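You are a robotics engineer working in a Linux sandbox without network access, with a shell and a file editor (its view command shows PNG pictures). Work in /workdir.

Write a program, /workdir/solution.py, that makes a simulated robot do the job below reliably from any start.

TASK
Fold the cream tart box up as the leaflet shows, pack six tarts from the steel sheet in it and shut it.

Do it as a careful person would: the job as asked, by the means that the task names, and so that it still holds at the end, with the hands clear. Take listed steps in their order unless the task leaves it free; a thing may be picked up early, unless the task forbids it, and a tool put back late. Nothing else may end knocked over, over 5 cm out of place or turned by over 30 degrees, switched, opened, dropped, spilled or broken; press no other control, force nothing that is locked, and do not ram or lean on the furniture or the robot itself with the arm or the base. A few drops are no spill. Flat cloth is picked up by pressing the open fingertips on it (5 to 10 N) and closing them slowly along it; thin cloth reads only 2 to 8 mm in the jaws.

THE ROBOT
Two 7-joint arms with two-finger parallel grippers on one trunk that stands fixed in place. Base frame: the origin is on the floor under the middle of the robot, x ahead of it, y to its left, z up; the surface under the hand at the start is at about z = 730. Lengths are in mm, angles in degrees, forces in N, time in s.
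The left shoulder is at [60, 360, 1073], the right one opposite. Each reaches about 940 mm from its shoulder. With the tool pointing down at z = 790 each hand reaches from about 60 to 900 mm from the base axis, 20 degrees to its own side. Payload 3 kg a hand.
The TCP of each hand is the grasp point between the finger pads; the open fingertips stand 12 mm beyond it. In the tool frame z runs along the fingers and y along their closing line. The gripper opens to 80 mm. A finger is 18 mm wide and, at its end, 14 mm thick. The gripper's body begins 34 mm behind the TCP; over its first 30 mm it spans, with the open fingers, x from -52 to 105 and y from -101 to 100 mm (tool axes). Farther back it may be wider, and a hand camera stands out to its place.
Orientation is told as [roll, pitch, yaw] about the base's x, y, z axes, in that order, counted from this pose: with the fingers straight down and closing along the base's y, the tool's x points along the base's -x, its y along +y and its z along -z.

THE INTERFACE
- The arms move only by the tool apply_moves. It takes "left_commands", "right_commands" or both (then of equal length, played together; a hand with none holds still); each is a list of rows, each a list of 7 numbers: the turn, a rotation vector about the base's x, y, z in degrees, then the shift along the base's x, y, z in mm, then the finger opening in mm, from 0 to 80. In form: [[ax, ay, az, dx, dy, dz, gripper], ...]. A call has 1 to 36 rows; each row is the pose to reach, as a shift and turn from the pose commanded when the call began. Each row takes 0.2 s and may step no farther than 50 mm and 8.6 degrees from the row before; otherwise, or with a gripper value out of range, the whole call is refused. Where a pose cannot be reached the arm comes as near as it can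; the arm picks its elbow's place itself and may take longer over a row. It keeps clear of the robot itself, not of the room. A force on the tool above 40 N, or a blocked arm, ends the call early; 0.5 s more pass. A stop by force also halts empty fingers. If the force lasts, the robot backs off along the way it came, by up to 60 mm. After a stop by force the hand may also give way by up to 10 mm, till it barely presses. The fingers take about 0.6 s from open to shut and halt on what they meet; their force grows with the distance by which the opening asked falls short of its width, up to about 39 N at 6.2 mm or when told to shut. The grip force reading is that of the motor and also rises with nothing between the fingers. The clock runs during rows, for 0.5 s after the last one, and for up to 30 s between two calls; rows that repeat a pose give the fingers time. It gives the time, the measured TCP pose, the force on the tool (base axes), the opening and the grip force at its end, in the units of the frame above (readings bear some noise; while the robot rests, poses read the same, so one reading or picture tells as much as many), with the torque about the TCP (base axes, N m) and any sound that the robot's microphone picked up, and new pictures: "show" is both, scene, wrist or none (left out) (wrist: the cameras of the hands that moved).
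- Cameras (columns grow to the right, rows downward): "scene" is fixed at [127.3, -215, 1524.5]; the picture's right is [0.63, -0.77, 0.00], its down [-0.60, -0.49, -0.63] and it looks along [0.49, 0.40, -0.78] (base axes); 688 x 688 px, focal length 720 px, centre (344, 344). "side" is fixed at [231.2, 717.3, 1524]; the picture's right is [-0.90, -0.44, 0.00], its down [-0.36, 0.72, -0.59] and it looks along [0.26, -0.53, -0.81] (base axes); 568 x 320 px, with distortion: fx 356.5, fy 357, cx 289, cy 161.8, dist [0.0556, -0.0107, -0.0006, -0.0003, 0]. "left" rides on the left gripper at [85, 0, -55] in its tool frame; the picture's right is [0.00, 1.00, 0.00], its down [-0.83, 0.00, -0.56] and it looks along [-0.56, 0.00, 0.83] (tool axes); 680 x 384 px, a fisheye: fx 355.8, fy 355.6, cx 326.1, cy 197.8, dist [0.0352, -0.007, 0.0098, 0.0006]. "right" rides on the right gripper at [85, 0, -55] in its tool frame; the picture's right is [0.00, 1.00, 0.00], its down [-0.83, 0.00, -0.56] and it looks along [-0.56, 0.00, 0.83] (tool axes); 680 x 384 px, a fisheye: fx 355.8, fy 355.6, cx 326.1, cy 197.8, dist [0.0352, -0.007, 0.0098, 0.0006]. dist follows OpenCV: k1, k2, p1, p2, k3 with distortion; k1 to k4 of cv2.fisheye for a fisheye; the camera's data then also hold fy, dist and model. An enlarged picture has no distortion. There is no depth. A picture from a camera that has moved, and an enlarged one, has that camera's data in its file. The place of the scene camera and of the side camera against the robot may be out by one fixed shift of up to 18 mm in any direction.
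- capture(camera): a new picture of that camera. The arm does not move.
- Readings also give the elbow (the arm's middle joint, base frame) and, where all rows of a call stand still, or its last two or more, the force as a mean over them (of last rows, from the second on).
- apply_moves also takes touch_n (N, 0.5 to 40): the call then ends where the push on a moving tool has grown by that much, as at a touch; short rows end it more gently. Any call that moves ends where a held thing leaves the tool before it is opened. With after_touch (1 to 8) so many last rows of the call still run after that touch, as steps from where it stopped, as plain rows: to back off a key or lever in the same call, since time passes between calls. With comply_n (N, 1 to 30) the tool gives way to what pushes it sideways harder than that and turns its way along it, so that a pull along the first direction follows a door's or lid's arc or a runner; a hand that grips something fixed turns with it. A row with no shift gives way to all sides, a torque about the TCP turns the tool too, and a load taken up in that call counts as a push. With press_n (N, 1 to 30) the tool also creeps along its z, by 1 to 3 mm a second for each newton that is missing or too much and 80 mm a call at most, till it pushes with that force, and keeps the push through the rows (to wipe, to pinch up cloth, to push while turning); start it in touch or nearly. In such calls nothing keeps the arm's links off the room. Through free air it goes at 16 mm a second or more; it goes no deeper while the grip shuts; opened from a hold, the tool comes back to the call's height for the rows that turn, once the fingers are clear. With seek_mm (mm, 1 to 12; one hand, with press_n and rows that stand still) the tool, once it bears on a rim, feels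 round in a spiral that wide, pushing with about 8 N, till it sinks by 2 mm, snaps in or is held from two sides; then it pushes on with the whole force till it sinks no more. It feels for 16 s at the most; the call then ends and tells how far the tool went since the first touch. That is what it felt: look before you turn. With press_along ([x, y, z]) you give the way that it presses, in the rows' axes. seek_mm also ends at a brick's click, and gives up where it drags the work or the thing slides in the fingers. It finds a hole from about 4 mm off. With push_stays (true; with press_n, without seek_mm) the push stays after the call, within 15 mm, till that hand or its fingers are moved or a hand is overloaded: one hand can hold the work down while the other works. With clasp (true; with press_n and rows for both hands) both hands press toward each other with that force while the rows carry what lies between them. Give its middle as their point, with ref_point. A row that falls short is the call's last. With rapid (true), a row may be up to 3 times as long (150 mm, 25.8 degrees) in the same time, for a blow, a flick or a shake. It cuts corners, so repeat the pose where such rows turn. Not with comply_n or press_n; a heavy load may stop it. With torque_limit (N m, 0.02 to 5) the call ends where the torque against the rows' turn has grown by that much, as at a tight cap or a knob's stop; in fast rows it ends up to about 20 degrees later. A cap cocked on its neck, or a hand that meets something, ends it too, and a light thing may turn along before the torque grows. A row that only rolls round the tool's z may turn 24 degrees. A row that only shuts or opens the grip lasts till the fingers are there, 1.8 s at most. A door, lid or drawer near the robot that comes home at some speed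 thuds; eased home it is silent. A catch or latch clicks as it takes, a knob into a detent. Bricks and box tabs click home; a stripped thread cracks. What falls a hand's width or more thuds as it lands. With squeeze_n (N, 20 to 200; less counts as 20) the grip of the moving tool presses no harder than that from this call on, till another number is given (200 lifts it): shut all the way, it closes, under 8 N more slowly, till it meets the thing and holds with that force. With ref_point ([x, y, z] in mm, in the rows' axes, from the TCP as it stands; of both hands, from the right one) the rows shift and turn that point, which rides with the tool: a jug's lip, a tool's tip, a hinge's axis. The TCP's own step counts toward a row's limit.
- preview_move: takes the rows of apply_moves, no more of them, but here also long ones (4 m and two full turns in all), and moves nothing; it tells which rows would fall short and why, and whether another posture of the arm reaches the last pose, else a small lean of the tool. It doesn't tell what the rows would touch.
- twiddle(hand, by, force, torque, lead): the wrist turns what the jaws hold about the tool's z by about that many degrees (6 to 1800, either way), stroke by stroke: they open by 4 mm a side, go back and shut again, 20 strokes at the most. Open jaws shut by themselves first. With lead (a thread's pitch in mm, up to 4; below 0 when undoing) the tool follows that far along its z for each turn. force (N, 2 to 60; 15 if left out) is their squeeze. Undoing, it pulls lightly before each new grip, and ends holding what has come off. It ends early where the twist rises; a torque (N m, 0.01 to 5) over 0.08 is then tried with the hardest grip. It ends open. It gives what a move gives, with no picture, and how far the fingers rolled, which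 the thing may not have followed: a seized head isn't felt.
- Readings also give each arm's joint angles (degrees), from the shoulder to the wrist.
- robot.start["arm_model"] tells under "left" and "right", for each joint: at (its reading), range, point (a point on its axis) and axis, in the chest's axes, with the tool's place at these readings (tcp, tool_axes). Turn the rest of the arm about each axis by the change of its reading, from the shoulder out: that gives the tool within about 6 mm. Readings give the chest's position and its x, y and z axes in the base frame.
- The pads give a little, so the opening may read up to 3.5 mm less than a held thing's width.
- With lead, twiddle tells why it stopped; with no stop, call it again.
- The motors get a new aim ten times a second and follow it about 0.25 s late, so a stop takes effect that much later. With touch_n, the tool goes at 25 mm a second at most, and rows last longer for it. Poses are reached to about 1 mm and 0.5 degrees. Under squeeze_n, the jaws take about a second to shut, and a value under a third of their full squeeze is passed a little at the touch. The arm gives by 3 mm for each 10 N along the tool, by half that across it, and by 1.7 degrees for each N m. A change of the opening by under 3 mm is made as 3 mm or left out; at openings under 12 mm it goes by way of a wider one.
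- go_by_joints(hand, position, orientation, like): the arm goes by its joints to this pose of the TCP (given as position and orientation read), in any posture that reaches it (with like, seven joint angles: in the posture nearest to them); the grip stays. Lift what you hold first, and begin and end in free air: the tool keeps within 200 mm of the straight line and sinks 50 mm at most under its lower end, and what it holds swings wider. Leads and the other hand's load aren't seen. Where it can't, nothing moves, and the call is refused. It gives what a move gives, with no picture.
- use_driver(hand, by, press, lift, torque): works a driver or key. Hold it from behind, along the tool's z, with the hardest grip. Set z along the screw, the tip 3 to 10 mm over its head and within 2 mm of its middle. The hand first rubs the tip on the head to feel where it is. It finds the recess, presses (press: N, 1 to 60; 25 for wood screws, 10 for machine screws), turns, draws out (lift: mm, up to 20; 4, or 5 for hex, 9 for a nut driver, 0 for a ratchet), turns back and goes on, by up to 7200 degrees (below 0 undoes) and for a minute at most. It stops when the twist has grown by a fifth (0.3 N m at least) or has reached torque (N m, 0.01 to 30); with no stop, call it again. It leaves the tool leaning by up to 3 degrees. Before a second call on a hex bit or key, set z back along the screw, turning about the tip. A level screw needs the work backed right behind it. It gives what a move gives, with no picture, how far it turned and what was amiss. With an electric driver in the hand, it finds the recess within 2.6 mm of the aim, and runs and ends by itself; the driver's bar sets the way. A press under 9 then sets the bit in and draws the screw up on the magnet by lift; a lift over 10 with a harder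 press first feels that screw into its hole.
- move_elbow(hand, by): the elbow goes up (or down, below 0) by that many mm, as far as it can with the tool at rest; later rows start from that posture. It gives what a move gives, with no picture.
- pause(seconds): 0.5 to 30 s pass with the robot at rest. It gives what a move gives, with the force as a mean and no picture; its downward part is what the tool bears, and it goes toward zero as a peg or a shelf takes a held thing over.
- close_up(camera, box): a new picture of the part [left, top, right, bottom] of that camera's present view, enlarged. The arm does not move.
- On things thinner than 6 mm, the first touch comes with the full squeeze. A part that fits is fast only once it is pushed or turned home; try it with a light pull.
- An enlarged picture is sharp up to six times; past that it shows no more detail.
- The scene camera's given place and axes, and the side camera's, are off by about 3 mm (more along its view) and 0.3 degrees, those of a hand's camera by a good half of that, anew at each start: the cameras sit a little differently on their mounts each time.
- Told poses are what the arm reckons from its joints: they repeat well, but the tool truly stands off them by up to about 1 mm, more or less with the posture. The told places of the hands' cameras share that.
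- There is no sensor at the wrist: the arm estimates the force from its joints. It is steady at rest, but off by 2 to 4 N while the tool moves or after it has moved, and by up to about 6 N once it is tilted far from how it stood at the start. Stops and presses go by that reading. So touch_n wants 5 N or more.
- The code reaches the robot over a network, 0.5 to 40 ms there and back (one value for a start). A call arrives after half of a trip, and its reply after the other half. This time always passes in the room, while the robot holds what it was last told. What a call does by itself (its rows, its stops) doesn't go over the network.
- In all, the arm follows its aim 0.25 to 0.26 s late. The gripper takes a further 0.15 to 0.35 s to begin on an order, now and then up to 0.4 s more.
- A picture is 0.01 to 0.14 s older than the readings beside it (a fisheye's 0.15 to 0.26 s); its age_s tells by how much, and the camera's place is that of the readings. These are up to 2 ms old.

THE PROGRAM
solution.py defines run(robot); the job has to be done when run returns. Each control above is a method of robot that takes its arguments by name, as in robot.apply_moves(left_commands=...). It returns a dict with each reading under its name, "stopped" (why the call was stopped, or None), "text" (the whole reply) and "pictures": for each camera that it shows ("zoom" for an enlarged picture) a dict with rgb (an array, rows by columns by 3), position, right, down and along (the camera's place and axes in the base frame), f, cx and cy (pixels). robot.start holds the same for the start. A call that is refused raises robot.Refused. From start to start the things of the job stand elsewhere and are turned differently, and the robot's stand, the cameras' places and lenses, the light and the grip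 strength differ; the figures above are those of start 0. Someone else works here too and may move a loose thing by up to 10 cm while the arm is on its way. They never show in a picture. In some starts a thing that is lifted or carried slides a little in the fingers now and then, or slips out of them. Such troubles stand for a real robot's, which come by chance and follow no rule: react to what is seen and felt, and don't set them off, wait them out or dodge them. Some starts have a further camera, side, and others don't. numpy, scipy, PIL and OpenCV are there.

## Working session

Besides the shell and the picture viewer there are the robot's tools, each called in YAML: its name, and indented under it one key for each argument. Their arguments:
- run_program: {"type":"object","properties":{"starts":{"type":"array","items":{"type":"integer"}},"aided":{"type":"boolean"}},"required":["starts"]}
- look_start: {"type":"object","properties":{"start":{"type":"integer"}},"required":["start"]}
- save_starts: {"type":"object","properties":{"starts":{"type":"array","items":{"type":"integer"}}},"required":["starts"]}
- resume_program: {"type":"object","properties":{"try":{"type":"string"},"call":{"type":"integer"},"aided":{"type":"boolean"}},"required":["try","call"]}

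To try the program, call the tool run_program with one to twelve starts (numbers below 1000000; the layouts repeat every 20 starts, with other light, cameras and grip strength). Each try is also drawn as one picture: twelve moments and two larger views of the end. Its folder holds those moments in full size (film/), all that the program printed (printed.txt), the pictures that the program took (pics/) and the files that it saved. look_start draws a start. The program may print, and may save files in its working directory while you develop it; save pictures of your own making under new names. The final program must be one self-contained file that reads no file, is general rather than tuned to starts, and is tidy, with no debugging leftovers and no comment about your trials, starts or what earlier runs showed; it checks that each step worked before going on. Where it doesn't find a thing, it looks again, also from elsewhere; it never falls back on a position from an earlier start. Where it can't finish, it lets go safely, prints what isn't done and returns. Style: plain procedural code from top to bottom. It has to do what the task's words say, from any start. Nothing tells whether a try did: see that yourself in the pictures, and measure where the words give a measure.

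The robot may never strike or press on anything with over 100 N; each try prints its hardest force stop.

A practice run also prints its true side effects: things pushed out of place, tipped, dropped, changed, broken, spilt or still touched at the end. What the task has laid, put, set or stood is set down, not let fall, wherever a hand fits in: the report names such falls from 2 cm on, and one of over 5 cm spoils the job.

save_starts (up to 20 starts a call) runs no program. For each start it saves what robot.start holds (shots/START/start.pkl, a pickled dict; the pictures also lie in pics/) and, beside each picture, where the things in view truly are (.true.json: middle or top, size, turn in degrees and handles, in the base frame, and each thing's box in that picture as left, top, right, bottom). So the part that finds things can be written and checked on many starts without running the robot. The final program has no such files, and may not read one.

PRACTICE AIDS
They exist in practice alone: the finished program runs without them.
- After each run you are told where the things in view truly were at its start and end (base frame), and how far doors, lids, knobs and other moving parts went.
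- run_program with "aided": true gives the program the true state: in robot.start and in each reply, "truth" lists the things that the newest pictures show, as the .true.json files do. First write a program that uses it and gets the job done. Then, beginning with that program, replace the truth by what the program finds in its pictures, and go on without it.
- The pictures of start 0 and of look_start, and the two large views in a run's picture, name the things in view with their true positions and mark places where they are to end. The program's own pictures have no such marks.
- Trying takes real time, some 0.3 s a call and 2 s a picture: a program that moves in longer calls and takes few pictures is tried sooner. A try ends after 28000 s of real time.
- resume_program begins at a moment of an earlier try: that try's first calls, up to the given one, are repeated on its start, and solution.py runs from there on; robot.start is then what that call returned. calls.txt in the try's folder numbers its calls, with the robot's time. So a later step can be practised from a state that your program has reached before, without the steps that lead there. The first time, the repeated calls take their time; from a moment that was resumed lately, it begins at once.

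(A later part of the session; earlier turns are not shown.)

```bash
cd /workdir && cat src/e_fold.py
```

```text
# ---------------------------------------------------------------- folding

def press_down(hand, pin, newtons=24):
    """Pin the card to the table."""
    work(hand, [raised(pin, 3)], mm=15)
    S['pinning'] = hand
    idle = reading(hand, 'contact_force')[2]
    depth = 0.29 * newtons
    work(hand, [raised(pin, -depth)], mm=2.1)
    force = max(reading(hand, 'contact_force')[2] - idle, 1)
    work(hand, [raised(pin, -depth * np.clip(newtons / force, 1, 2))], mm=2.1)
    S['pinned at'] = measured(hand)[0]


def follow_pin(hand):
    """Allow for the card having slid as far as the pinning hand has given way."""
    (dx, dy, _), S['pinned at'] = measured(hand)[0] - S['pinned at'], measured(hand)[0]
    S['box'] = {**S['box'], 'x': S['box']['x'] + dx, 'y': S['box']['y'] + dy}


def lift_off(hand, pin):
    S['pinning'] = None
    work(hand, [raised(pin, 4)], mm=4)
    work(hand, [raised(pin, 80)], mm=20)


def skim_height(hand, pose, gap):
    """Feel for the table under a pose of height 0. Gives the aim at which the fingertips clear it by a gap."""
    work(hand, [raised(pose, 2.5)], mm=15)
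    work(hand, [raised(pose, -2.2)], mm=0.7)
    z = tip_height(hand) + gap
    work(hand, [raised(pose, z)] * 3)
    return 2 * z - tip_height(hand)


def push_edge(hand, pose, out):
    """From a pose at an edge, push on it with about 17 N. Gives how far the aim then lies beyond the edge."""
    idle = box_force(hand) @ out
    for depth in (7, 9, 11, 13):
        work(hand, [(pose[0] - out * depth, *pose[1:])], mm=2.2)
        if box_force(hand) @ out - idle > 15:
            break
    return depth


def flap(name, hand, crease, out, length, opening, top, hold, pin):
    """A flap that one hand bends to an angle and holds there for some seconds, while the other pins the card."""
    return {'name': name, 'hand': hand, 'crease': np.array([*crease, 0.0]), 'out': out, 'length': length,
            'opening': opening, 'top': top, 'hold': hold, 'pin': pin}


def pin_at(x, y, camera_side):
    return at((x, y, CARD), leaning(camera_side), 80)


SIDES = [flap(hand + ' side', hand, (91.5 * s, 25 * s), X * s, 45, 60, 147, 20, pin_at(-62 * s, -40 * s, -X * s))
         for hand, s in (('right', -1), ('left', 1))]
WINGS = [flap(hand + ' wing', hand, (86.6 * s, 205), X * s, 37, 36, 155, 12, pin_at(-58 * s, 205, -X * s))
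         for hand, s in (('left', 1), ('right', -1))]
TUCK = flap('tuck', 'left', (0, 264.5), Y, 36.5, 60, 116, 12, at((0, 133, CARD), leaning(-Y, 20), 80, TIP_BACK))
BACK = flap('back wall', 'left', (0, 76.5), Y, 188, 60, 90, 8, on_side('right', 12, 0, -25))


def by_flap(part, distance, z, lean=0):
    """The inner edges of the fingertips at a distance out from a flap's crease and at a height."""
    return at(part['crease'] + part['out'] * distance + Z * z, leaning(part['out'], lean), part['opening'], TIP_FRONT)


def under_flap(part, angle, overlap=9):
    """The fingers behind the edge of a flap that stands at an angle."""
    lean = min(15, 178 - angle)
    slope, length = max(angle, 90 - lean), part['length']
    if angle < 90:
        overlap = min(overlap, (length * sin(angle) - 2 - 18 * sin(lean)) / sin(slope))
    return by_flap(part, length * cos(angle) + CARD / 2 * sin(angle) - overlap * cos(slope),
                   length * sin(angle) + CARD / 2 * (1 - cos(angle)) - overlap * sin(slope), lean)


def flap_stances(part):
    poses = [by_flap(part, part['length'] + 5, 0), by_flap(part, part['length'] + 5, 7, 15),
             under_flap(part, 90), under_flap(part, part['top'])]
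    return [{part['hand']: pose, OTHER[part['hand']]: part['pin']} for pose in poses]


def fold_flap(part):
    """Push on the flap's edge and lift it by friction, get under it, bend it well over and hold it."""
    hand, pinning, length = part['hand'], OTHER[part['hand']], part['length']
    hover({hand: by_flap(part, length + 5, 75), pinning: raised(part['pin'], 72)}, ahead=flap_stances(part))
    press_down(pinning, part['pin'])
    z = skim_height(hand, by_flap(part, length + 5, 0), 0.7)
    depth = push_edge(hand, by_flap(part, length, z), part['out'])
    work(hand, [by_flap(part, length * cos(angle) - depth, z + length * sin(angle), min(15, 2.3 * angle))
                for angle in np.r_[1, 2.5, 4, 6, 8, 11:56:4, 55, 55, 55, 55, 55]])
    work(hand, [by_flap(part, length * cos(angle) + out, length * sin(angle), 15) for angle, out in ((48, -5), (42, 2), (30, 8))]
         + [by_flap(part, length + 7, 7, 15)], mm=5)
    follow_pin(pinning)
    work(hand, [by_flap(part, length - 3, 6.5, 15)], mm=3)
    work(hand, [under_flap(part, angle) for angle in np.r_[24:61:4, np.linspace(67, part['top'], 13)]])
    pause(part['hold'])
    work(hand, [under_flap(part, angle) for angle in np.linspace(part['top'] - 10, 70, 8)]
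         + [by_flap(part, 22, 45, 8), by_flap(part, 26, 75)])
    lift_off(pinning, part['pin'])


def ear(side, end, hand, pin):
    return {'name': f'{side} {end} ear', 'hand': hand, 'x': SIDE[side], 'y': 1 if end == 'back' else -1, 'pin': pin}


EARS = [ear('right', 'back', 'right', pin_at(68, 170, X)), ear('left', 'back', 'left', pin_at(-64, -107, -X)),
        ear('right', 'front', 'right', pin_at(64, 170, X)), ear('left', 'front', 'right', pin_at(64, 170, X))]


# An ear's angle, and how far in from the side and out from the ear's crease the fingertips then are.
EAR_WAY = np.array([(-25, -25, 45), (-10, -20.4, 59), (6, -5, 59.4), (25, 9, 55), (48, 22, 46), (62, 27, 39), (74, 31.5, 32.7),
                    (86, 33.5, 26), (105, 32.5, 17.8), (120, 29, 11.5), (135, 23.5, 6.1), (143, 20.5, 3.7)]).T


def behind_ear(part, angle, z=14):
    """The nearly shut fingers behind an ear that is turned in by an angle."""
    inward, outward = (np.interp(angle, EAR_WAY[0], way) for way in EAR_WAY[1:])
    axes = leaning(-X, -part['x'] * np.interp(angle, [50, 90], [20, 0]))
    return at((part['x'] * (91.5 - inward), part['y'] * (73.5 + outward), z), axes, 4)


def ear_stances(part):
    return [{part['hand']: behind_ear(part, angle), OTHER[part['hand']]: part['pin']} for angle in (-15, 10, 50, 90, 138)]


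def fold_ear(part):
    hand, pinning = part['hand'], OTHER[part['hand']]
    hover({hand: behind_ear(part, -25, 80), pinning: raised(part['pin'], 72)}, ahead=ear_stances(part))
    press_down(pinning, part['pin'], 16)
    work(hand, [behind_ear(part, -25)], mm=15)
    work(hand, [behind_ear(part, angle) for angle in np.r_[-10:138:10, 138]])
    pause(8)
    work(hand, [behind_ear(part, angle) for angle in np.r_[125:62:-15, 62]] + [behind_ear(part, 62, 75)])
    lift_off(pinning, part['pin'])


FRONT_PIN = pin_at(55, 92, X)
FRONT_CREASE, FRONT_EDGE = -76.5, -170.2


def by_front(x, y, z, lean=0, opening=38):
    """The outer face of the finger that is nearer to the box, at its tip."""
    return at((x, y, z), rot(X, lean) @ leaning(-X), opening, (0, opening / 2 + 14, TIP[2]))


def front_stances():
    poses = [by_front(-18, FRONT_EDGE - 8, 0, 0, 14), by_front(-68, FRONT_EDGE - 14, 5.5), by_front(-68, -38, 10)]
    return [{'left': FRONT_PIN, 'right': pose} for pose in poses]


def lift_front_edge():
    z = skim_height('right', by_front(-18, FRONT_EDGE - 4, 0, 0, 14), 0.6)
    radius = FRONT_CREASE - FRONT_EDGE - push_edge('right', by_front(-18, FRONT_EDGE, z, 0, 14), -Y)
    work('right', [by_front(-18, FRONT_CREASE - np.sqrt(radius ** 2 - h ** 2), z + h, min(10, 1.8 * h), 14)
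                   for h in (0.7, 2, 3.5, 5.5, 8, 11, 14, 18, 22, 26, 30, 35, 40, 45, 50)])
    work('right', [by_front(-18, FRONT_CREASE - np.sqrt(93.8 ** 2 - h ** 2), h - 9, 10, 14) for h in (45, 35, 25)]
         + [by_front(-18, FRONT_EDGE - 8, 6, 10, 14)], mm=8)


def rolling(wall, curl):
    """The fingertip near the inner wall's end, with the front wall at an angle and the rest curled in by another."""
    return by_front(-68, FRONT_CREASE - 45.2 * cos(wall) - 40 * cos(wall + curl) - CARD / 2 * sin(wall + curl),
                    1.5 + 45.2 * sin(wall) + 40 * sin(wall + curl) - CARD / 2 * cos(wall + curl), 10)


def propping(wall):
    """The rear finger behind the front wall at an angle, with the other finger over the curled inner wall."""
    place = (-68, FRONT_CREASE - 38 * cos(wall) - CARD / 2 * sin(wall), 1.5 + 38 * sin(wall))
    return at(place, rot(X, 10 + 0.7 * (90 - wall)) @ leaning(-X), 38, (0, -19, TIP[2]))


def rolling_way(curl):
    """Poses that raise the front wall and turn the inner wall down, from as far as it is curled already."""
    down = [(h, np.interp(h, [15, 37], [0, 10])) for h in (53, 49, 45, 41, 37, 33, 29, 25, 20, 15, 10)]
    if curl > 90:
        return ([raised(propping(42), 45)] + [propping(a) for a in range(42, 91, 6)]
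                + [by_front(-68, np.interp(h, [25, 45], [-36, -28]), h, lean) for h, lean in down[2:]])
    outside = by_front(-68, FRONT_EDGE - 14, 5.5)
    if curl < 15:
        up = [by_front(-68, FRONT_CREASE - 96.5 * cos(a) - CARD / 2 * sin(a) + 1.5, max(5.5, 96.5 * sin(a) - 9.5),
                       np.interp(a, [10, 30], [0, 10])) for a in np.r_[6:51:4, 55:91:5]]
    else:
        up = [rolling(a, min(curl, 70)) for a in np.linspace(10, 90, 17)]
    return ([opened(outside, 14), outside, outside] + up + [rolling(90, a) for a in np.arange(7.5, 76, 7.5) if a > curl]
            + [by_front(-68, -38.5, h, lean) for h, lean in down])


def pinching(y, z, opening):
    return at((-68, y, z), leaning(-X), opening)


def roll_front():
    """Raise the front wall, roll the inner wall over the ears, pinch it shut and stroke its tabs down into the slots."""
    box = S['box']
    hover({'right': by_front(-18, FRONT_EDGE - 14, 80, 0, 14), 'left': raised(FRONT_PIN, 75)}, ahead=front_stances())
    press_down('left', FRONT_PIN)
    if box.get('front wall', 0) < 20:
        lift_front_edge()
    work('right', rolling_way(box.get('wall top', 0) + box.get('inner wall', 0)), mm=15)
    work('right', [pinching(-65.5, 10, 25)] * 4, squeeze_n=200)
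    for z in (10, 12, 14, 16, 18, 18):
        gap = S['reply']['right_finger_gap']
        if gap > 14:
            work('right', [pinching(-79.8 + gap / 2, z, gap - 7)] * 4)
    work('right', [pinching(-73.5, 16, 0)] * 4)
    work('right', [pinching(-73.5, 15, 7.5)] * 3)
    work('right', [pinching(-73.5, 3.5, 7.5)], mm=1.5)
    work('right', [pinching(-74, 6, 30)] * 4 + [pinching(-74, 80, 30)], mm=15)
    lift_off('left', FRONT_PIN)


def on_rim(z):
    return at((0, -70, z), leaning(-Y), 80)


def press_front():
    """Press the rolled wall down over both its tabs."""
    hover({'right': on_rim(80)})
    work('right', [on_rim(53)], mm=15)
    work('right', [on_rim(39)] * 3, mm=1.5)
    work('right', [on_rim(53)], mm=4)
    work('right', [on_rim(90)], mm=20)


def back_stances():
    poses = [by_flap(BACK, 215, 0), by_flap(BACK, 203, 12, 15), under_flap(BACK, 90, 15)]
    return [{'left': pose, 'right': BACK['pin']} for pose in poses]


def raise_back():
    """Lift the lid at its far end and swing it up with the back wall, while the other hand holds a side."""
    hover({'left': by_flap(BACK, 215, 75), 'right': on_side('right', 80, y=-25)})
    pinch_side('right', -25)
    work('right', [BACK['pin']], mm=1.5)
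    z = skim_height('left', by_flap(BACK, 215, 0), 1.2)
    work('left', [by_flap(BACK, 194, z)], mm=6)
    work('left', [by_flap(BACK, 185.4, z)], mm=2.2)
    work('left', [by_flap(BACK, 185.4 * cos(angle), z + 185.4 * sin(angle), min(15, 2 * angle))
                  for angle in np.r_[0.4, 1, 2, 3, 4, 6, 8, 10:41:3]])
    work('left', [by_flap(BACK, 185.4 * cos(angle), z + 185.4 * sin(angle), 15) for angle in (35, 30, 25, 20, 15, 10, 6)]
         + [by_flap(BACK, 203, 12, 15)])
    work('left', [under_flap(BACK, angle, 15) for angle in np.r_[8:65:4, 66:91:4]])
    pause(BACK['hold'])
    work('left', [under_flap(BACK, angle, 15) for angle in range(84, 35, -6)] + [by_flap(BACK, 205, 95, 15), by_flap(BACK, 205, 215, 15)])
    release_side('right', -25)
```

```bash
cd /workdir && cat src/c_plan.py src/d_look.py
```

```text
# ---------------------------------------------------------------- where there is room to work

HAND_BODY = np.array([(x, y, -34) for x in (-32, 32) for y in (-101, 0, 101)]
                     + [(105, -18, -40), (105, 18, -40), (-52, 0, -40)], float)
STAND_FRONT, STAND_TOP = 165.0, 740.0
ORIGIN = {'x': 0.0, 'y': 0.0, 'yaw': 0.0}


def leaflet_distance(points):
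    x, y, yaw = S['leaflet']
    dx, dy, height = points[..., 0] - x, points[..., 1] - y, points[..., 2] - TABLE
    depth, across = dx * cos(yaw) + dy * sin(yaw), dy * cos(yaw) - dx * sin(yaw)
    return np.maximum(np.maximum(height * sin(20) - depth * cos(20), abs(across) - 210), height - 265)


def sheet_distance(points):
    (x, y), (length, width), yaw = S['sheet']
    dx, dy = points[..., 0] - x, points[..., 1] - y
    along, across = dx * cos(yaw) + dy * sin(yaw), dy * cos(yaw) - dx * sin(yaw)
    return np.maximum(np.maximum(abs(along) - length / 2, abs(across) - width / 2) - 46, (points[..., 2] - TABLE - S['sheet top']) * 3)


def clearance(points):
    """How far sets of points keep from the leaflet, the sheet with its tarts and the wall."""
    return np.minimum(np.minimum(leaflet_distance(points), sheet_distance(points)), S['wall'] - points[..., 1]).min(-1)


def placed(points, places):
    """Points of the box frame in the base frame, for each of many places (x, y, yaw) of the box."""
    points = np.asarray(points, np.float32)
    x, y, yaw = np.asarray(places, np.float32).T[..., None]
    c, s = cos(yaw), sin(yaw)
    return np.stack(np.broadcast_arrays(x + points[:, 0] * c - points[:, 1] * s,
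                                        y + points[:, 0] * s + points[:, 1] * c, points[:, 2] + TABLE), -1)


def box_margin(places):
    """Room around the box as it is folded now, with its base well on the table."""
    corners = np.vstack(list(panel_corners({**S['box'], **ORIGIN}).values()))
    hull = cv2.convexHull(corners[:, :2].astype(np.float32))[:, 0]
    rim = np.vstack([np.linspace(a, b, int(np.linalg.norm(b - a) / 60) + 1, endpoint=False)
                     for a, b in zip(hull, np.roll(hull, -1, 0))])
    points = placed(np.c_[rim, np.zeros(len(rim))], places)
    on_table = placed([(0, 0, 0), (0, 70, 0)], places)[..., 0].min(1) - S['edge'] - 35
    return np.min([clearance(points), points[..., 0].min(1) - STAND_FRONT, on_table], 0)


def hand_margin(hand, pose, places):
    """Room and reach for a hand at a pose of the box frame."""
    tcp, axes, opening = pose
    fingers = [(0, side * (opening / 2 + 14), TIP[2]) for side in (-1, 1)]
    points = placed(tcp + np.vstack([fingers, HAND_BODY]) @ axes.T, places)
    arm = placed([tcp + axes @ WRIST], places)[:, 0, :2] - S['shoulder'][hand][:2]
    reach = np.hypot(*arm.T)
    twist = np.degrees(np.arctan2(-axes[1, 0], -axes[0, 0]) - np.arctan2(arm[:, 1], arm[:, 0]))
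    margins = [clearance(points), np.maximum(points[..., 0] - STAND_FRONT, 3 * (points[..., 2] - STAND_TOP - 10)).min(1) - 20,
               790 - reach, reach - 275, 145 - abs(wrapped(twist + np.asarray(places)[:, 2] + 45 * SIDE[hand]))]
    if (tcp + axes @ TIP)[2] < 5:
        margins.append(points[:, :2, 0].min(1) - S['edge'])
    return np.min(margins, 0)


def wrists(stance, places):
    return [placed([stance[hand][0] + stance[hand][1] @ WRIST], places)[:, 0, :2] for hand in HANDS]


def wrists_apart(stance, places):
    """Room between the right wrist and the housing of the left one, which stands out back and to the right."""
    left, right = (wrist @ [1, 1j] for wrist in wrists(stance, places))
    left_back, right_back = (np.exp(1j * np.angle(S['shoulder'][hand] @ [1, 1j, 0] - wrist))
                             for hand, wrist in zip(HANDS, (left, right)))
    across = np.min([abs(left + left_back * housing - right - right_back * back)
                     for housing in (88 + 30j, 88 + 90j) for back in (0, 44, 88)], 0)
    return np.hypot(across, (stance['left'][0][2] - stance['right'][0][2]) / 2) - 95


def arms_margin(stance, places):
    """Both arms have room where the wrists keep apart, or where the wall lets the left forearm swing outward."""
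    return np.maximum(wrists_apart(stance, places), S['wall'] - np.minimum(wrists(stance, places)[0][:, 1] + 315, 745))


def work_margin(stances, places):
    """The least room that the box and the hands have at each place. A stance gives a pose for one or both hands."""
    hands = [hand_margin(hand, pose, places) for stance in stances for hand, pose in stance.items()]
    return np.min([box_margin(places), *hands], 0)


def box_place():
    return np.array([S['box'][name] for name in PLACE])


def lattice(low, high, steps):
    return np.stack(np.meshgrid(*[np.arange(a, b + 1, s) for a, b, s in zip(low, high, steps)], indexing='ij'), -1)


def step_margin(stances, yaws, places):
    """Room for a step whose stances suit the arms best while the box's turn lies in a range."""
    yaw = np.asarray(places)[:, 2]
    arms = [arms_margin(stance, places) for stance in stances if len(stance) == 2]
    return np.min([work_margin(stances, places), 20 + 1.5 * np.minimum(yaw - yaws[0], yaws[1] - yaw), *arms], 0)


def best_place(stances, later, yaws):
    """A near place with room for the stances, if possible also for the later ones, and how much room that is."""
    places = lattice((S['edge'] + 40, -40, yaws[0] - 15), (S['edge'] + 400, 400, yaws[1] + 15), (15, 15, 5)).reshape(-1, 3)
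    for _ in range(2):
        margins = step_margin(stances, yaws, places)
        near_best = margins > min(margins.max(), 20) - 20
        places, margins = places[near_best], margins[near_best]
        worth = (np.minimum(margins, 20) + 0.5 * np.clip(work_margin(later, places), -20, 25)
                 - 0.015 * np.linalg.norm((places - box_place()) * [1, 1, 3], axis=1))
        place, margin = places[worth.argmax()], margins[worth.argmax()]
        places = place + lattice((-15, -15, -4), (15, 15, 4), (3, 3, 1)).reshape(-1, 3)
    return place, margin


def plan_path(goal, stances):
    """Closely spaced places from the box's own to the goal, along the way that has the most room."""
    start, steps = box_place(), np.array([10, 10, 4.0])
    low = np.minimum(start, goal) - [110, 110, 12]
    places = lattice(low, np.maximum(start, goal) + [110, 110, 12], steps)
    index = np.arange(places[..., 0].size).reshape(places.shape[:3])
    places = places.reshape(-1, 3)
    cost = 1 + (np.maximum(0, 22 - work_margin(stances, places)) / 6) ** 2
    sources, targets, weights = [], [], []
    for step in list(np.ndindex(3, 3, 3))[:13]:
        step = np.array(step) - 1
        a = index[tuple(slice(max(0, -d), n - max(0, d)) for d, n in zip(step, index.shape))].ravel()
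        b = index[tuple(slice(max(0, d), n - max(0, -d)) for d, n in zip(step, index.shape))].ravel()
        sources.append(a)
        targets.append(b)
        weights.append(np.linalg.norm(step) * (cost[a] + cost[b]))
    graph = csr_matrix((np.concatenate(weights), (np.concatenate(sources), np.concatenate(targets))), (len(places),) * 2)
    first, last = (index[tuple(np.round((p - low) / steps).astype(int))] for p in (start, goal))
    toward_goal = dijkstra(graph, directed=False, indices=last, return_predecessors=True)[1]
    nodes = [first]
    while nodes[-1] != last:
        nodes.append(toward_goal[nodes[-1]])
    path = np.vstack([start, places[nodes[1:-1]], goal])
    for _ in range(3):
        path[1:-1] = (path[:-2] + 2 * path[1:-1] + path[2:]) / 4
    return path


# ---------------------------------------------------------------- keeping track of the box

def parked(hand):
    return above(370, min(S.get('wall', 650) - 155, 600), 340, -90) if hand == 'left' else above(420, -170, 290, 90)


def let_go():
    """Free both hands from whatever they touch and lift them clear. A pinning hand holds the card down till last."""
    for _ in range(4):
        pinning, S['pinning'] = S['pinning'], None
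        ways = {}
        for hand in HANDS:
            position, axes, opening = S['aim'][hand]
            gap = S['reply'][hand + '_finger_gap']
            loose = position, axes, min(gap + 24, 80) if S['reply'][hand + '_finger_force'] > 1 else opening
            rise = max(0, 100 - tip_height(hand))
            ways[hand] = [loose] * 4 + [raised(loose, rise / 5), raised(loose, rise)]
        try:
            if pinning:
                move(pinning, [raised((*measured(pinning), 80), CARD - 3 - tip_height(pinning))], mm=2)
                move(OTHER[pinning], ways.pop(OTHER[pinning]), mm=15)
            return move_both(ways, mm=15)
        except Trouble as trouble:
            print('On letting go:', trouble)


def homeward(hand, position):
    return unit((S['shoulder'][hand] - position) * [1, 1, 0])


def draw_back(hand):
    """Take a hand up and toward its own shoulder, and from there to its parking place."""
    position, axes, opening = S['aim'][hand]
    move(hand, [(position + homeward(hand, position) * back + Z * max(0, height - tip_height(hand)), axes, opening)
                for back, height in ((20, 160), (70, 240))])
    go({hand: parked(hand)}, 280)
    set_posture(hand)


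def lift_to(goals):
    """Bring hands to goals high over the table, one by one where they are in each other's way."""
    for order in ((), HANDS, HANDS[::-1], HANDS):
        try:
            for hand in order:
                draw_back(hand)
            go(goals, 280 if order else 200)
            break
        except Trouble as trouble:
            print('On lifting the hands:', trouble)
            let_go()
    else:
        raise Unfinished('the hands cannot be lifted clear')
    for hand in goals:
        set_posture(hand)


def overview():
    """A picture of the box from each hand, high on either side of it."""
    corners = np.vstack(list(panel_corners(S['box']).values()))
    x, y, _ = (corners.min(0) + corners.max(0)) / 2
    x, y = np.clip(x, 380, 560), np.clip(y, 0, 340)
    lift_to({'left': above(x, y + 135, 280, -90), 'right': above(x, y - 135, 280, 90)})
    S['views'] = [snap(hand) for hand in HANDS]
    return S['views']


def distance_moved(a, b):
    return np.linalg.norm((to_world([(0, -100, 0), (0, 200, 0)], a) - to_world([(0, -100, 0), (0, 200, 0)], b)), axis=1).max()


def sprung_hinges(box):
    """The creases that have been bent and stand at whatever angle they have sprung back to."""
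    walls = ['left side', 'right side', 'front wall', 'wall top', 'inner wall'] if box.get('inner wall', 0) < 90 else []
    return [name for name in walls + ['left wing', 'right wing', 'tuck', 'back wall', 'lid'] if box.get(name, 0) > 3]


def locate(choices=({},)):
    """Look where the box is and which of several sets of hinge angles it has. Gives how far it has moved."""
    before = S['box']
    box = {**before, **choices[0]}
    for attempt in range(4):
        views = overview()
        if attempt:
            span = 24 if attempt == 1 else 60
            box = search(views, box, box['yaw'] + np.arange(-span, span + 1, 4))
        box = scan_hinges(views, fit(views, box)[0], choices)
        box, agreeing, spread = fit(views, box, sprung_hinges(box), (10, 6, 4, 3))
        if agreeing > 60 and spread < 1.5 and contradiction(views, box) < 0.15:
            S['box'] = box
            return distance_moved(before, box)
        if attempt:
            S['box'] = box
    raise Unfinished('the box cannot be made out')


def confirm_place():
    """Make sure from where the hands are that the box is still where it was seen."""
    views = [snap(hand) for hand in HANDS]
    box, _, spread = fit(views, S['box'], sprung_hinges(S['box']))
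    doubted = S.pop('doubted', None)
    confirmed = doubted and distance_moved(doubted, S['box']) < 3
    if not confirmed and (distance_moved(box, S['box']) > 5 + 3 * min(spread, 4) or contradiction(views, box) > 0.35):
        S['doubted'] = S['box']
        raise Trouble('the box seems to have moved')


def hover(stance, height=200, ahead=()):
    """Bring hands to poses just over the box and make sure that it has not moved.

    Where the stances ahead bring the wrists close, the left forearm is first swung out of the right hand's way.
    """
    if any(wrists_apart(coming, [box_place()])[0] < 20 for coming in ahead):
        position, axes, opening = world(raised(stance['right'], 65))
        aside = position + 90 * homeward('right', position), axes, opening
        go({'left': world(raised(stance['left'], 65)), 'right': aside}, height)
        set_posture('left', 44)
        height = 130
    go({hand: world(pose) for hand, pose in stance.items()}, height)
    confirm_place()


def gather_tarts(views):
    """The tarts that the views show, each from the camera that is most nearly over it."""
    sightings = [(np.linalg.norm(tart - view['position'][:2]), tuple(tart)) for view in views for tart in find_tarts(view)]
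    tarts = []
    for distance, tart in sorted(sightings):
        if distance < 420 and all(np.linalg.norm(other - tart) > 30 for other in tarts):
            tarts.append(np.array(tart))
    return tarts


def survey():
    """Find the flat blank, the tarts and the bounds of the table, and calibrate the hand cameras on the blank."""
    views = [view_of(hand, S['robot'].start['pictures'][hand]) for hand in HANDS if hand in S['robot'].start['pictures']]
    for x, apart in ((480, 0), (400, -70), (540, 50)):
        lift_to({'left': above(x, 420 + apart, 290, -90), 'right': above(x, -150 - apart, 290, 90)})
        fresh = [snap(hand) for hand in HANDS]
        S['box'] = fit(fresh, search(fresh, ORIGIN, np.arange(-180, 180, 5)))[0]
        if contradiction(fresh, S['box']) < 0.3:
            break
    else:
        raise Unfinished('the blank is not to be seen')
    for _ in range(3):
        blank = overview()
        x, y, _ = to_world((0, 60, 0))
        x = np.clip(x - 70, 370, 480)
        lift_to({'left': above(x, min(y + 130, 480), 280, -10), 'right': above(x, y - 150, 280, 20)})
        blank += [snap(hand) for hand in HANDS]
        box = calibrate(blank, fit(blank, S['box'])[0])
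        if contradiction(blank, box) < 0.1:
            break
        S['mount'] = {hand: np.zeros(7) for hand in HANDS}
        S['box'] = fit(blank[2:], search(blank[2:], box, box['yaw'] + np.arange(-40, 41, 4)))[0]
    S['box'] = box
    views += fresh + blank
    for x, y in ((420, -100), (560, -100), (480, 150)):
        if len(gather_tarts(views)) >= 6:
            break
        lift_to({'left': parked('left'), 'right': above(x, y, 280, 90)})
        views.append(snap('right'))
    tarts = gather_tarts(views)
    if len(tarts) < 4:
        raise Unfinished('the tarts are not to be seen')
    S['sheet'] = cv2.minAreaRect(np.float32(tarts))
    S['sheet top'] = 26
    read_table(views)


# ---------------------------------------------------------------- moving the box

def on_card(x, y, camera_side):
    return at((x, y, CARD), leaning(camera_side), 14)


def on_side(hand, z=16, opening=None, y=20):
    """Astride the side wall that is nearer to the hand."""
    if opening is None:
        opening = 36 if S['box'].get(hand + ' side', 0) > 70 else 80
    return at((92 * SIDE[hand], y, z), leaning(Y * SIDE[hand]), opening)


SLIDE_GRIPS = [{'left': on_card(*left, left_side), 'right': on_card(*right, right_side)}
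               for left, right in (((118, 100), (-118, -103)), ((118, 100), (-20, -150)), ((20, 200), (20, -150)),
                                   ((40, 100), (-118, -103)), ((-20, 100), (-20, -150)))
               for left_side in (X, Y) for right_side in (-X, -Y)]


def along_path(pose, path):
    return [world(pose, dict(zip(PLACE, place))) for place in path]


def slide(goal):
    """Slide the flat blank to a place under the fingertips of both hands."""
    line = np.linspace(box_place(), goal, 6)
    grip = max(SLIDE_GRIPS, key=lambda g: min(work_margin([g], line).min(), 15))
    path = plan_path(goal, [grip])
    hover({hand: raised(pose, 70) for hand, pose in grip.items()})
    move_both({hand: [world(raised(pose, 4))] for hand, pose in grip.items()}, mm=15)
    move_both({hand: [world(raised(pose, -2.5))] for hand, pose in grip.items()}, mm=1.8)
    move_both({hand: along_path(raised(pose, -2.5), path) for hand, pose in grip.items()}, mm=6, degrees=1.2)
    S['box'] = {**S['box'], **dict(zip(PLACE, goal))}
    move_both({hand: [world(raised(pose, z)) for z in (4, 12, 80)] for hand, pose in grip.items()})


def pinch_side(hand, y=20):
    work(hand, [on_side(hand, y=y)], mm=15)
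    work(hand, [on_side(hand, opening=0, y=y)] * 5, squeeze_n=25)
    if S['reply'][hand + '_finger_gap'] < 0.8:
        raise Trouble('the side wall is not between the fingers')


def release_side(hand, y=20):
    work(hand, [on_side(hand, opening=0, y=y)] + [on_side(hand, y=y)] * 4 + [on_side(hand, 90, y=y)], mm=20)


def carry(goal, hands):
    """Take the box by a side wall and lead it over the table to a place."""
    line = np.linspace(box_place(), goal, 6)
    hand = max(hands, key=lambda h: hand_margin(h, on_side(h), line).min())
    path = plan_path(goal, [{hand: on_side(hand)}])
    lift_to({OTHER[hand]: parked(OTHER[hand])})
    hover({hand: on_side(hand, 75)})
    pinch_side(hand)
    move(hand, along_path(on_side(hand, 17.5, 0), path), mm=12, degrees=4)
    S['box'] = {**S['box'], **dict(zip(PLACE, goal))}
    release_side(hand)


def make_room(stances, later, yaws):
    """Move the box, if need be, to where the hands have room for their stances."""
    for attempt in range(5):
        goal, best = best_place(stances, later, yaws)
        if step_margin(stances, yaws, [box_place()])[0] >= min(best - 5, 4) - 2 * attempt:
            return
        upright = [hand for hand in HANDS if S['box'].get(hand + ' side', 0) > 36]
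        if upright:
            carry(goal, upright)
        else:
            slide(goal)
        locate()
```

```bash
cd /workdir && cat src/f_pack.py src/g_run.py
```

```text
# ---------------------------------------------------------------- packing

TART_SPOTS = [(-47, 27, -45), (0, 27, 45), (47, 27, 45), (-47, -22, 45), (0, -22, 45), (47, -22, 45)]
TART_GRIP = 40


def over_spot(spot, z, opening=TART_GRIP):
    return at((spot[0], spot[1], z), rot(Z, spot[2]) @ leaning(-Y), opening)


def pack_stances():
    return [{'right': over_spot(spot, 7)} for spot in TART_SPOTS[::2] + TART_SPOTS[-1:]]


def in_box(tart):
    x, y, _ = to_box([*tart, TABLE])
    return abs(x) < 90 and abs(y) < 76


def look_at_tarts():
    """The tarts in the box and those outside it, looked for from further places while some are missing."""
    locate()
    views, (x, y), box = S['views'], S['sheet'][0], S['box']
    for pose in (above(x, y - 70, 250, 90), above(box['x'], box['y'], 220, 90), above(x - 30, y, 280, 0), above(x, y - 170, 280, 90)):
        lift_to({'left': parked('left'), 'right': pose})
        views.append(snap('right'))
        tarts = gather_tarts(views)
        if len(tarts) >= 6:
            break
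    return [tart for tart in tarts if in_box(tart)], [tart for tart in tarts if not in_box(tart)]


def finger_outline(pose):
    tcp, axes, opening = pose
    corners = [(across, side * (opening / 2 + out), 0) for across in (-9, 0, 9) for side in (-1, 1) for out in (0, 14)]
    return tcp + corners @ axes.T


def tart_distance(points, tarts):
    """How far points in the base frame keep from the rims of the tarts."""
    return min((np.linalg.norm(points[..., :2] - tart, axis=-1).min() for tart in tarts), default=999) - 21


def free_spot(inside):
    """An empty spot in the box, shifted as need be so that the tart and the fingers clear the tarts inside."""
    def worth(choice):
        order, dx, dy = choice
        pose = over_spot(np.add(TART_SPOTS[order], (dx, dy, 0)), 7, 45)
        room = min(tart_distance(world(pose)[0], inside) - 21, tart_distance(finger_outline(world(pose)), inside),
                   ((83, 65) - abs(finger_outline(pose)[:, :2] - (0, 2))).min())
        return min(room, 1.5) - 0.02 * np.hypot(dx, dy) - 0.3 * order

    order, dx, dy = max(lattice((0, -14, -14), (5, 14, 14), (1, 2, 2)).reshape(-1, 3), key=worth)
    return np.add(TART_SPOTS[order], (dx, dy, 0))


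def pick_yaw(tart, others, wanted):
    """The hand's turn nearest to the wanted one that keeps it clear of the leaflet, the box and the other tarts."""
    def worth(yaw):
        tcp, axes, _ = pose = above(*tart, 9, yaw, 50)
        x, y, _ = to_box(finger_outline(pose)).T
        room = min(leaflet_distance(tcp + HAND_BODY @ axes.T).min() / 2, np.maximum(abs(x) - 98, -83 - y).min() / 2,
                   tart_distance(finger_outline(pose), others))
        return min(room, 8) - 0.02 * abs(yaw - wanted)

    return max(np.arange(-15, 166, 7.5), key=worth)


def with_tart(poses, mm):
    """Move the hand that holds a tart. The pastry gives in the grip, which the robot may take for its loss."""
    for pose in poses:
        for _ in range(4):
            try:
                move('right', [pose], mm=mm)
                break
            except Trouble as trouble:
                if 'left the tool' not in str(trouble):
                    raise


def tart_is_held():
    """Whether the hand's camera sees pastry where the top of a held tart would be."""
    view, (tcp, axes) = snap('right'), measured('right')
    pixels = project(camera(view), tcp + lattice((0, -14, 0), (14, 14, 0), (1, 1, 1))[:, :, 0] @ axes.T)
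    return np.mean(sample(view['warmth'], pixels, 0) > 1.6) > 0.5


def pick_tart(tart, yaw):
    """Look at a tart from close by and take it so lightly that it keeps no dent. Gives the pose where it stood."""
    for _ in range(4):
        go({'right': above(*tart, 45, yaw, 50)}, 70)
        nearest = min(find_tarts(snap('right')), key=lambda other: np.linalg.norm(other - tart), default=None)
        if nearest is None or in_box(nearest):
            raise Trouble('the tart is not where it was seen')
        off, tart = np.linalg.norm(nearest - tart), nearest
        if off < 7:
            break
    else:
        raise Trouble('the tart keeps moving')
    home = above(*tart, 9, yaw, TART_GRIP)
    move('right', [opened(raised(home, 24), 50), opened(home, 50)], mm=8)
    for _ in range(3):
        move('right', [opened(home, 50)], squeeze_n=200)
        with_tart([home], 8)
        pause(1.5)
        if TART_GRIP - 2 < S['reply']['right_finger_gap'] < TART_GRIP + 0.2:
            break
    return home


def set_down(pose):
    with_tart([raised(pose, 5), pose], 6)
    move('right', [opened(pose, 45)] * 2)
    move('right', [opened(raised(pose, 68), 45)], mm=15)


def pack_tart(tart, others, spot):
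    """Carry a tart low over the table and the front wall into the box, or put it back if the box has moved."""
    over = world(over_spot(spot, 58))
    home = pick_tart(tart, pick_yaw(tart, others, yaw_of('right', over)))
    x, y, _ = to_box(home[0])
    ahead = world(at((np.clip(x, -60, 60), -125, 58), over_spot(spot, 7)[1], TART_GRIP))
    try:
        if y < -125:
            with_tart([raised(home, 24)], 6)
            with_tart([raised(ahead, -25), ahead], 20)
        else:
            with_tart([raised(home, 49)], 6)
        confirm_place()
        for pose in (over, raised(over, -31), raised(over, -40)):
            if not tart_is_held():
                raise Trouble('the tart has slipped')
            with_tart([pose], 15)
    except Trouble:
        if tart_is_held():
            with_tart([raised(S['aim']['right'], max(0, 58 - tip_height('right'))), raised(home, 49)], 15)
            set_down(home)
        raise
    set_down(raised(over, -51))


# ---------------------------------------------------------------- shutting

def under_lid(angle, overlap):
    """The fingers behind the lid's far end while it swings up, with the back wall lagging behind it."""
    wall, slope = np.interp(angle, [44, 98, 130], [33, 70, 90]), max(angle, 75)
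    y = 76.5 + 45 * cos(wall) + 143 * cos(angle) + CARD / 2 * sin(angle) - overlap * cos(slope)
    z = 45 * sin(wall) + 143 * sin(angle) + CARD / 2 * (1 - cos(angle)) - overlap * sin(slope)
    return at((0, y, z), leaning(Y, 15), 60, TIP_FRONT)


def on_lid(ajar, lever, deeper=0):
    """The fingertips on top of the lid, at a distance from its crease, while it is ajar by an angle."""
    lean = np.interp(ajar, [38, 52], [25, 15])
    over = CARD / 2 + 9 * abs(sin(lean - ajar))
    y, z = 78.7 - lever * cos(ajar) + over * sin(ajar), 46.4 + lever * sin(ajar) + over * cos(ajar)
    return at((0, y, z - deeper), leaning(Y, lean), 60)


def on_front(y, z):
    return at((0, y, z), leaning(-Y, 35), 60)


def by_tuck(y, z, lean=20):
    return at((0, y, z), leaning(-Y, lean), 60, TIP_FRONT)


def shut_stances():
    return [{'left': under_lid(28, 14), 'right': on_front(-78, 43)}, {'left': on_lid(12, 50), 'right': by_tuck(-58, 59)},
            {'right': at((0, -170, 110), leaning(-Y), 60)}]


def shut_lid():
    """Swing the lid over, guide its tuck in behind the front wall and press it home."""
    start = under_lid(28, 14)
    hover({'left': raised(start, 130), 'right': on_front(-78, 75)}, 220)
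    work('right', [on_front(-78, 56)], mm=10)
    work('right', [on_front(-78, 43)], mm=1.5)
    work('left', [start], mm=25)
    work('left', [under_lid(angle, np.interp(angle, [70, 100], [14, 20])) for angle in np.r_[32:101:4, 105:126:5]])
    work('left', [on_lid(ajar, np.interp(ajar, [38, 52], [50, 112])) for ajar in range(52, 37, -1)])
    work('right', [on_front(-90, 54), by_tuck(-105, 72, 25)], mm=8)
    work('left', [on_lid(ajar, 50) for ajar in range(36, 21, -2)])
    work('right', [by_tuck(-88, 73)], mm=8)
    work('right', [by_tuck(-55, 73)], mm=3)
    angles = range(21, 11, -1)
    move_both({'left': [world(on_lid(ajar, 50, 1)) for ajar in angles],
               'right': [world(by_tuck(np.interp(ajar, [12, 21], [-58, -55]), np.interp(ajar, [12, 21], [59, 72]))) for ajar in angles]})
    work('right', [by_tuck(-80, 62)], mm=4)
    work('right', [at((0, -170, 110), leaning(-Y), 60)], mm=20)
    work('left', [on_lid(ajar, 50, 3) for ajar in (10, 8, 6, 4, 2, 0)] + [on_lid(0, 50, 4)])
    pause(10)
    work('left', [on_lid(0, 50, -10)], mm=2)
    work('left', [on_lid(0, 50, -100)], mm=20)


# ---------------------------------------------------------------- the job

TRIES = 6
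WALL_YAWS, WING_YAWS, LID_YAWS = (28, 60), (60, 100), (-5, 10)
LOCKED_FRONT = {'front wall': 89, 'wall top': 84, 'inner wall': 95, 'left side': 89, 'right side': 89}


def attempt(stances, later, yaws, action, *arguments):
    """Make room for a step and run it; where it meets trouble, free the hands. Tells whether it ran through."""
    try:
        make_room(stances, later, yaws)
        action(*arguments)
        return True
    except Trouble as trouble:
        print('Trouble:', trouble)
        let_go()
        return False


def do_flap(part, least, later, yaws):
    name = part['name']
    for _ in range(TRIES):
        through = attempt(flap_stances(part), later, yaws, fold_flap, part)
        locate([{name: angle} for angle in (least + 10, least + 20, least, least - 12, 40, 25, 10, 0)])
        if through and S['box'][name] >= least:
            return
    raise Unfinished(f'the {name} does not stay up')


def do_ear(part, later):
    name = part['name']
    for _ in range(TRIES):
        through = attempt(ear_stances(part), later, WALL_YAWS, fold_ear, part)
        moved = locate([{name: angle} for angle in (82, 40, 20, 0)])
        if through and moved < 12 and S['box'][name] > 60:
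            return
    raise Unfinished(f'the {name} is not folded in')


def front_is_up():
    return S['box'].get('front wall') == LOCKED_FRONT['front wall']


def do_front():
    loose = [{'front wall': a, 'wall top': b, 'inner wall': c}
             for a, b, c in ((70, 60, 60), (51, 52, 63), (55, 55, 45), (50, 45, 15), (52, 30, 4), (50, 10, 4), (48, 0, 0),
                             (35, 0, 0), (20, 0, 0), (10, 0, 0), (0, 0, 0))]
    S['clicks'] = 0
    for _ in range(TRIES):
        if not (S['clicks'] and front_is_up()):
            attempt(front_stances(), [], WALL_YAWS, roll_front)
            locate([LOCKED_FRONT] + loose)
        if front_is_up():
            through = attempt([{'right': on_rim(45)}], [], (-90, 120), press_front)
            locate([LOCKED_FRONT] + loose)
            if through and S['clicks'] and front_is_up():
                return
    raise Unfinished('the front wall is not locked')


def do_back(later):
    for _ in range(TRIES):
        through = attempt(back_stances(), later, LID_YAWS, raise_back)
        locate([{'back wall': angle, 'lid': 4} for angle in (35, 42, 50, 28, 20, 10, 0)])
        if through and S['box']['back wall'] + S['box']['lid'] > 30:
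            return
    raise Unfinished('the back wall does not stay up')


def do_tarts():
    spots = []
    for _ in range(14):
        inside, outside = look_at_tarts()
        if len(inside) >= 6:
            S['sheet top'] = 10
            return
        if outside:
            *others, nearest = sorted(outside, key=lambda tart: tart[1])
            spot = free_spot(inside + [to_world(filled_spot)[:2] for filled_spot in spots])
            if attempt(pack_stances(), shut_stances(), LID_YAWS, pack_tart, nearest, others, spot):
                spots.append(spot)
    raise Unfinished('not all six tarts are packed')


def do_lid():
    for _ in range(TRIES):
        attempt(shut_stances(), [], LID_YAWS, shut_lid)
        locate([{'back wall': a, 'lid': b} for a, b in ((88, 92), (84, 76), (75, 62), (63, 50), (58, 30), (50, 10), (35, 4))])
        if S['box']['back wall'] + S['box']['lid'] > 172:
            return
    raise Unfinished('the lid is not shut')


def steps():
    walls = [flap_stances(part) for part in SIDES] + [ear_stances(part) for part in EARS] + [front_stances()]
    lid = back_stances() + pack_stances() + shut_stances()
    return ([(survey,)]
            + [(do_flap, part, 70, sum(walls[i + 1:], []), WALL_YAWS) for i, part in enumerate(SIDES)]
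            + [(do_ear, part, sum(walls[i + 3:], [])) for i, part in enumerate(EARS)]
            + [(do_front,)]
            + [(do_flap, part, 78, flap_stances(WINGS[1]), WING_YAWS) for part in WINGS]
            + [(do_flap, TUCK, 54, lid, LID_YAWS), (do_back, lid), (do_tarts,), (do_lid,)])


def begin(robot):
    S.update(robot=robot, reply=robot.start, arms=robot.start['arm_model'], chest=np.array(robot.start['chest position']),
             clicks=0, pinning=None, mat={}, mount={hand: np.zeros(7) for hand in HANDS})
    S['shoulder'] = {hand: S['chest'] + S['arms'][hand]['point'][0] for hand in HANDS}
    S['aim'] = {hand: measured(hand) + (80,) for hand in HANDS}


def run(robot):
    begin(robot)
    try:
        for action, *arguments in steps():
            action(*arguments)
        print('The box is folded, packed and shut.')
    except (Trouble, Unfinished) as reason:
        let_go()
        print('Not done:', reason)
```

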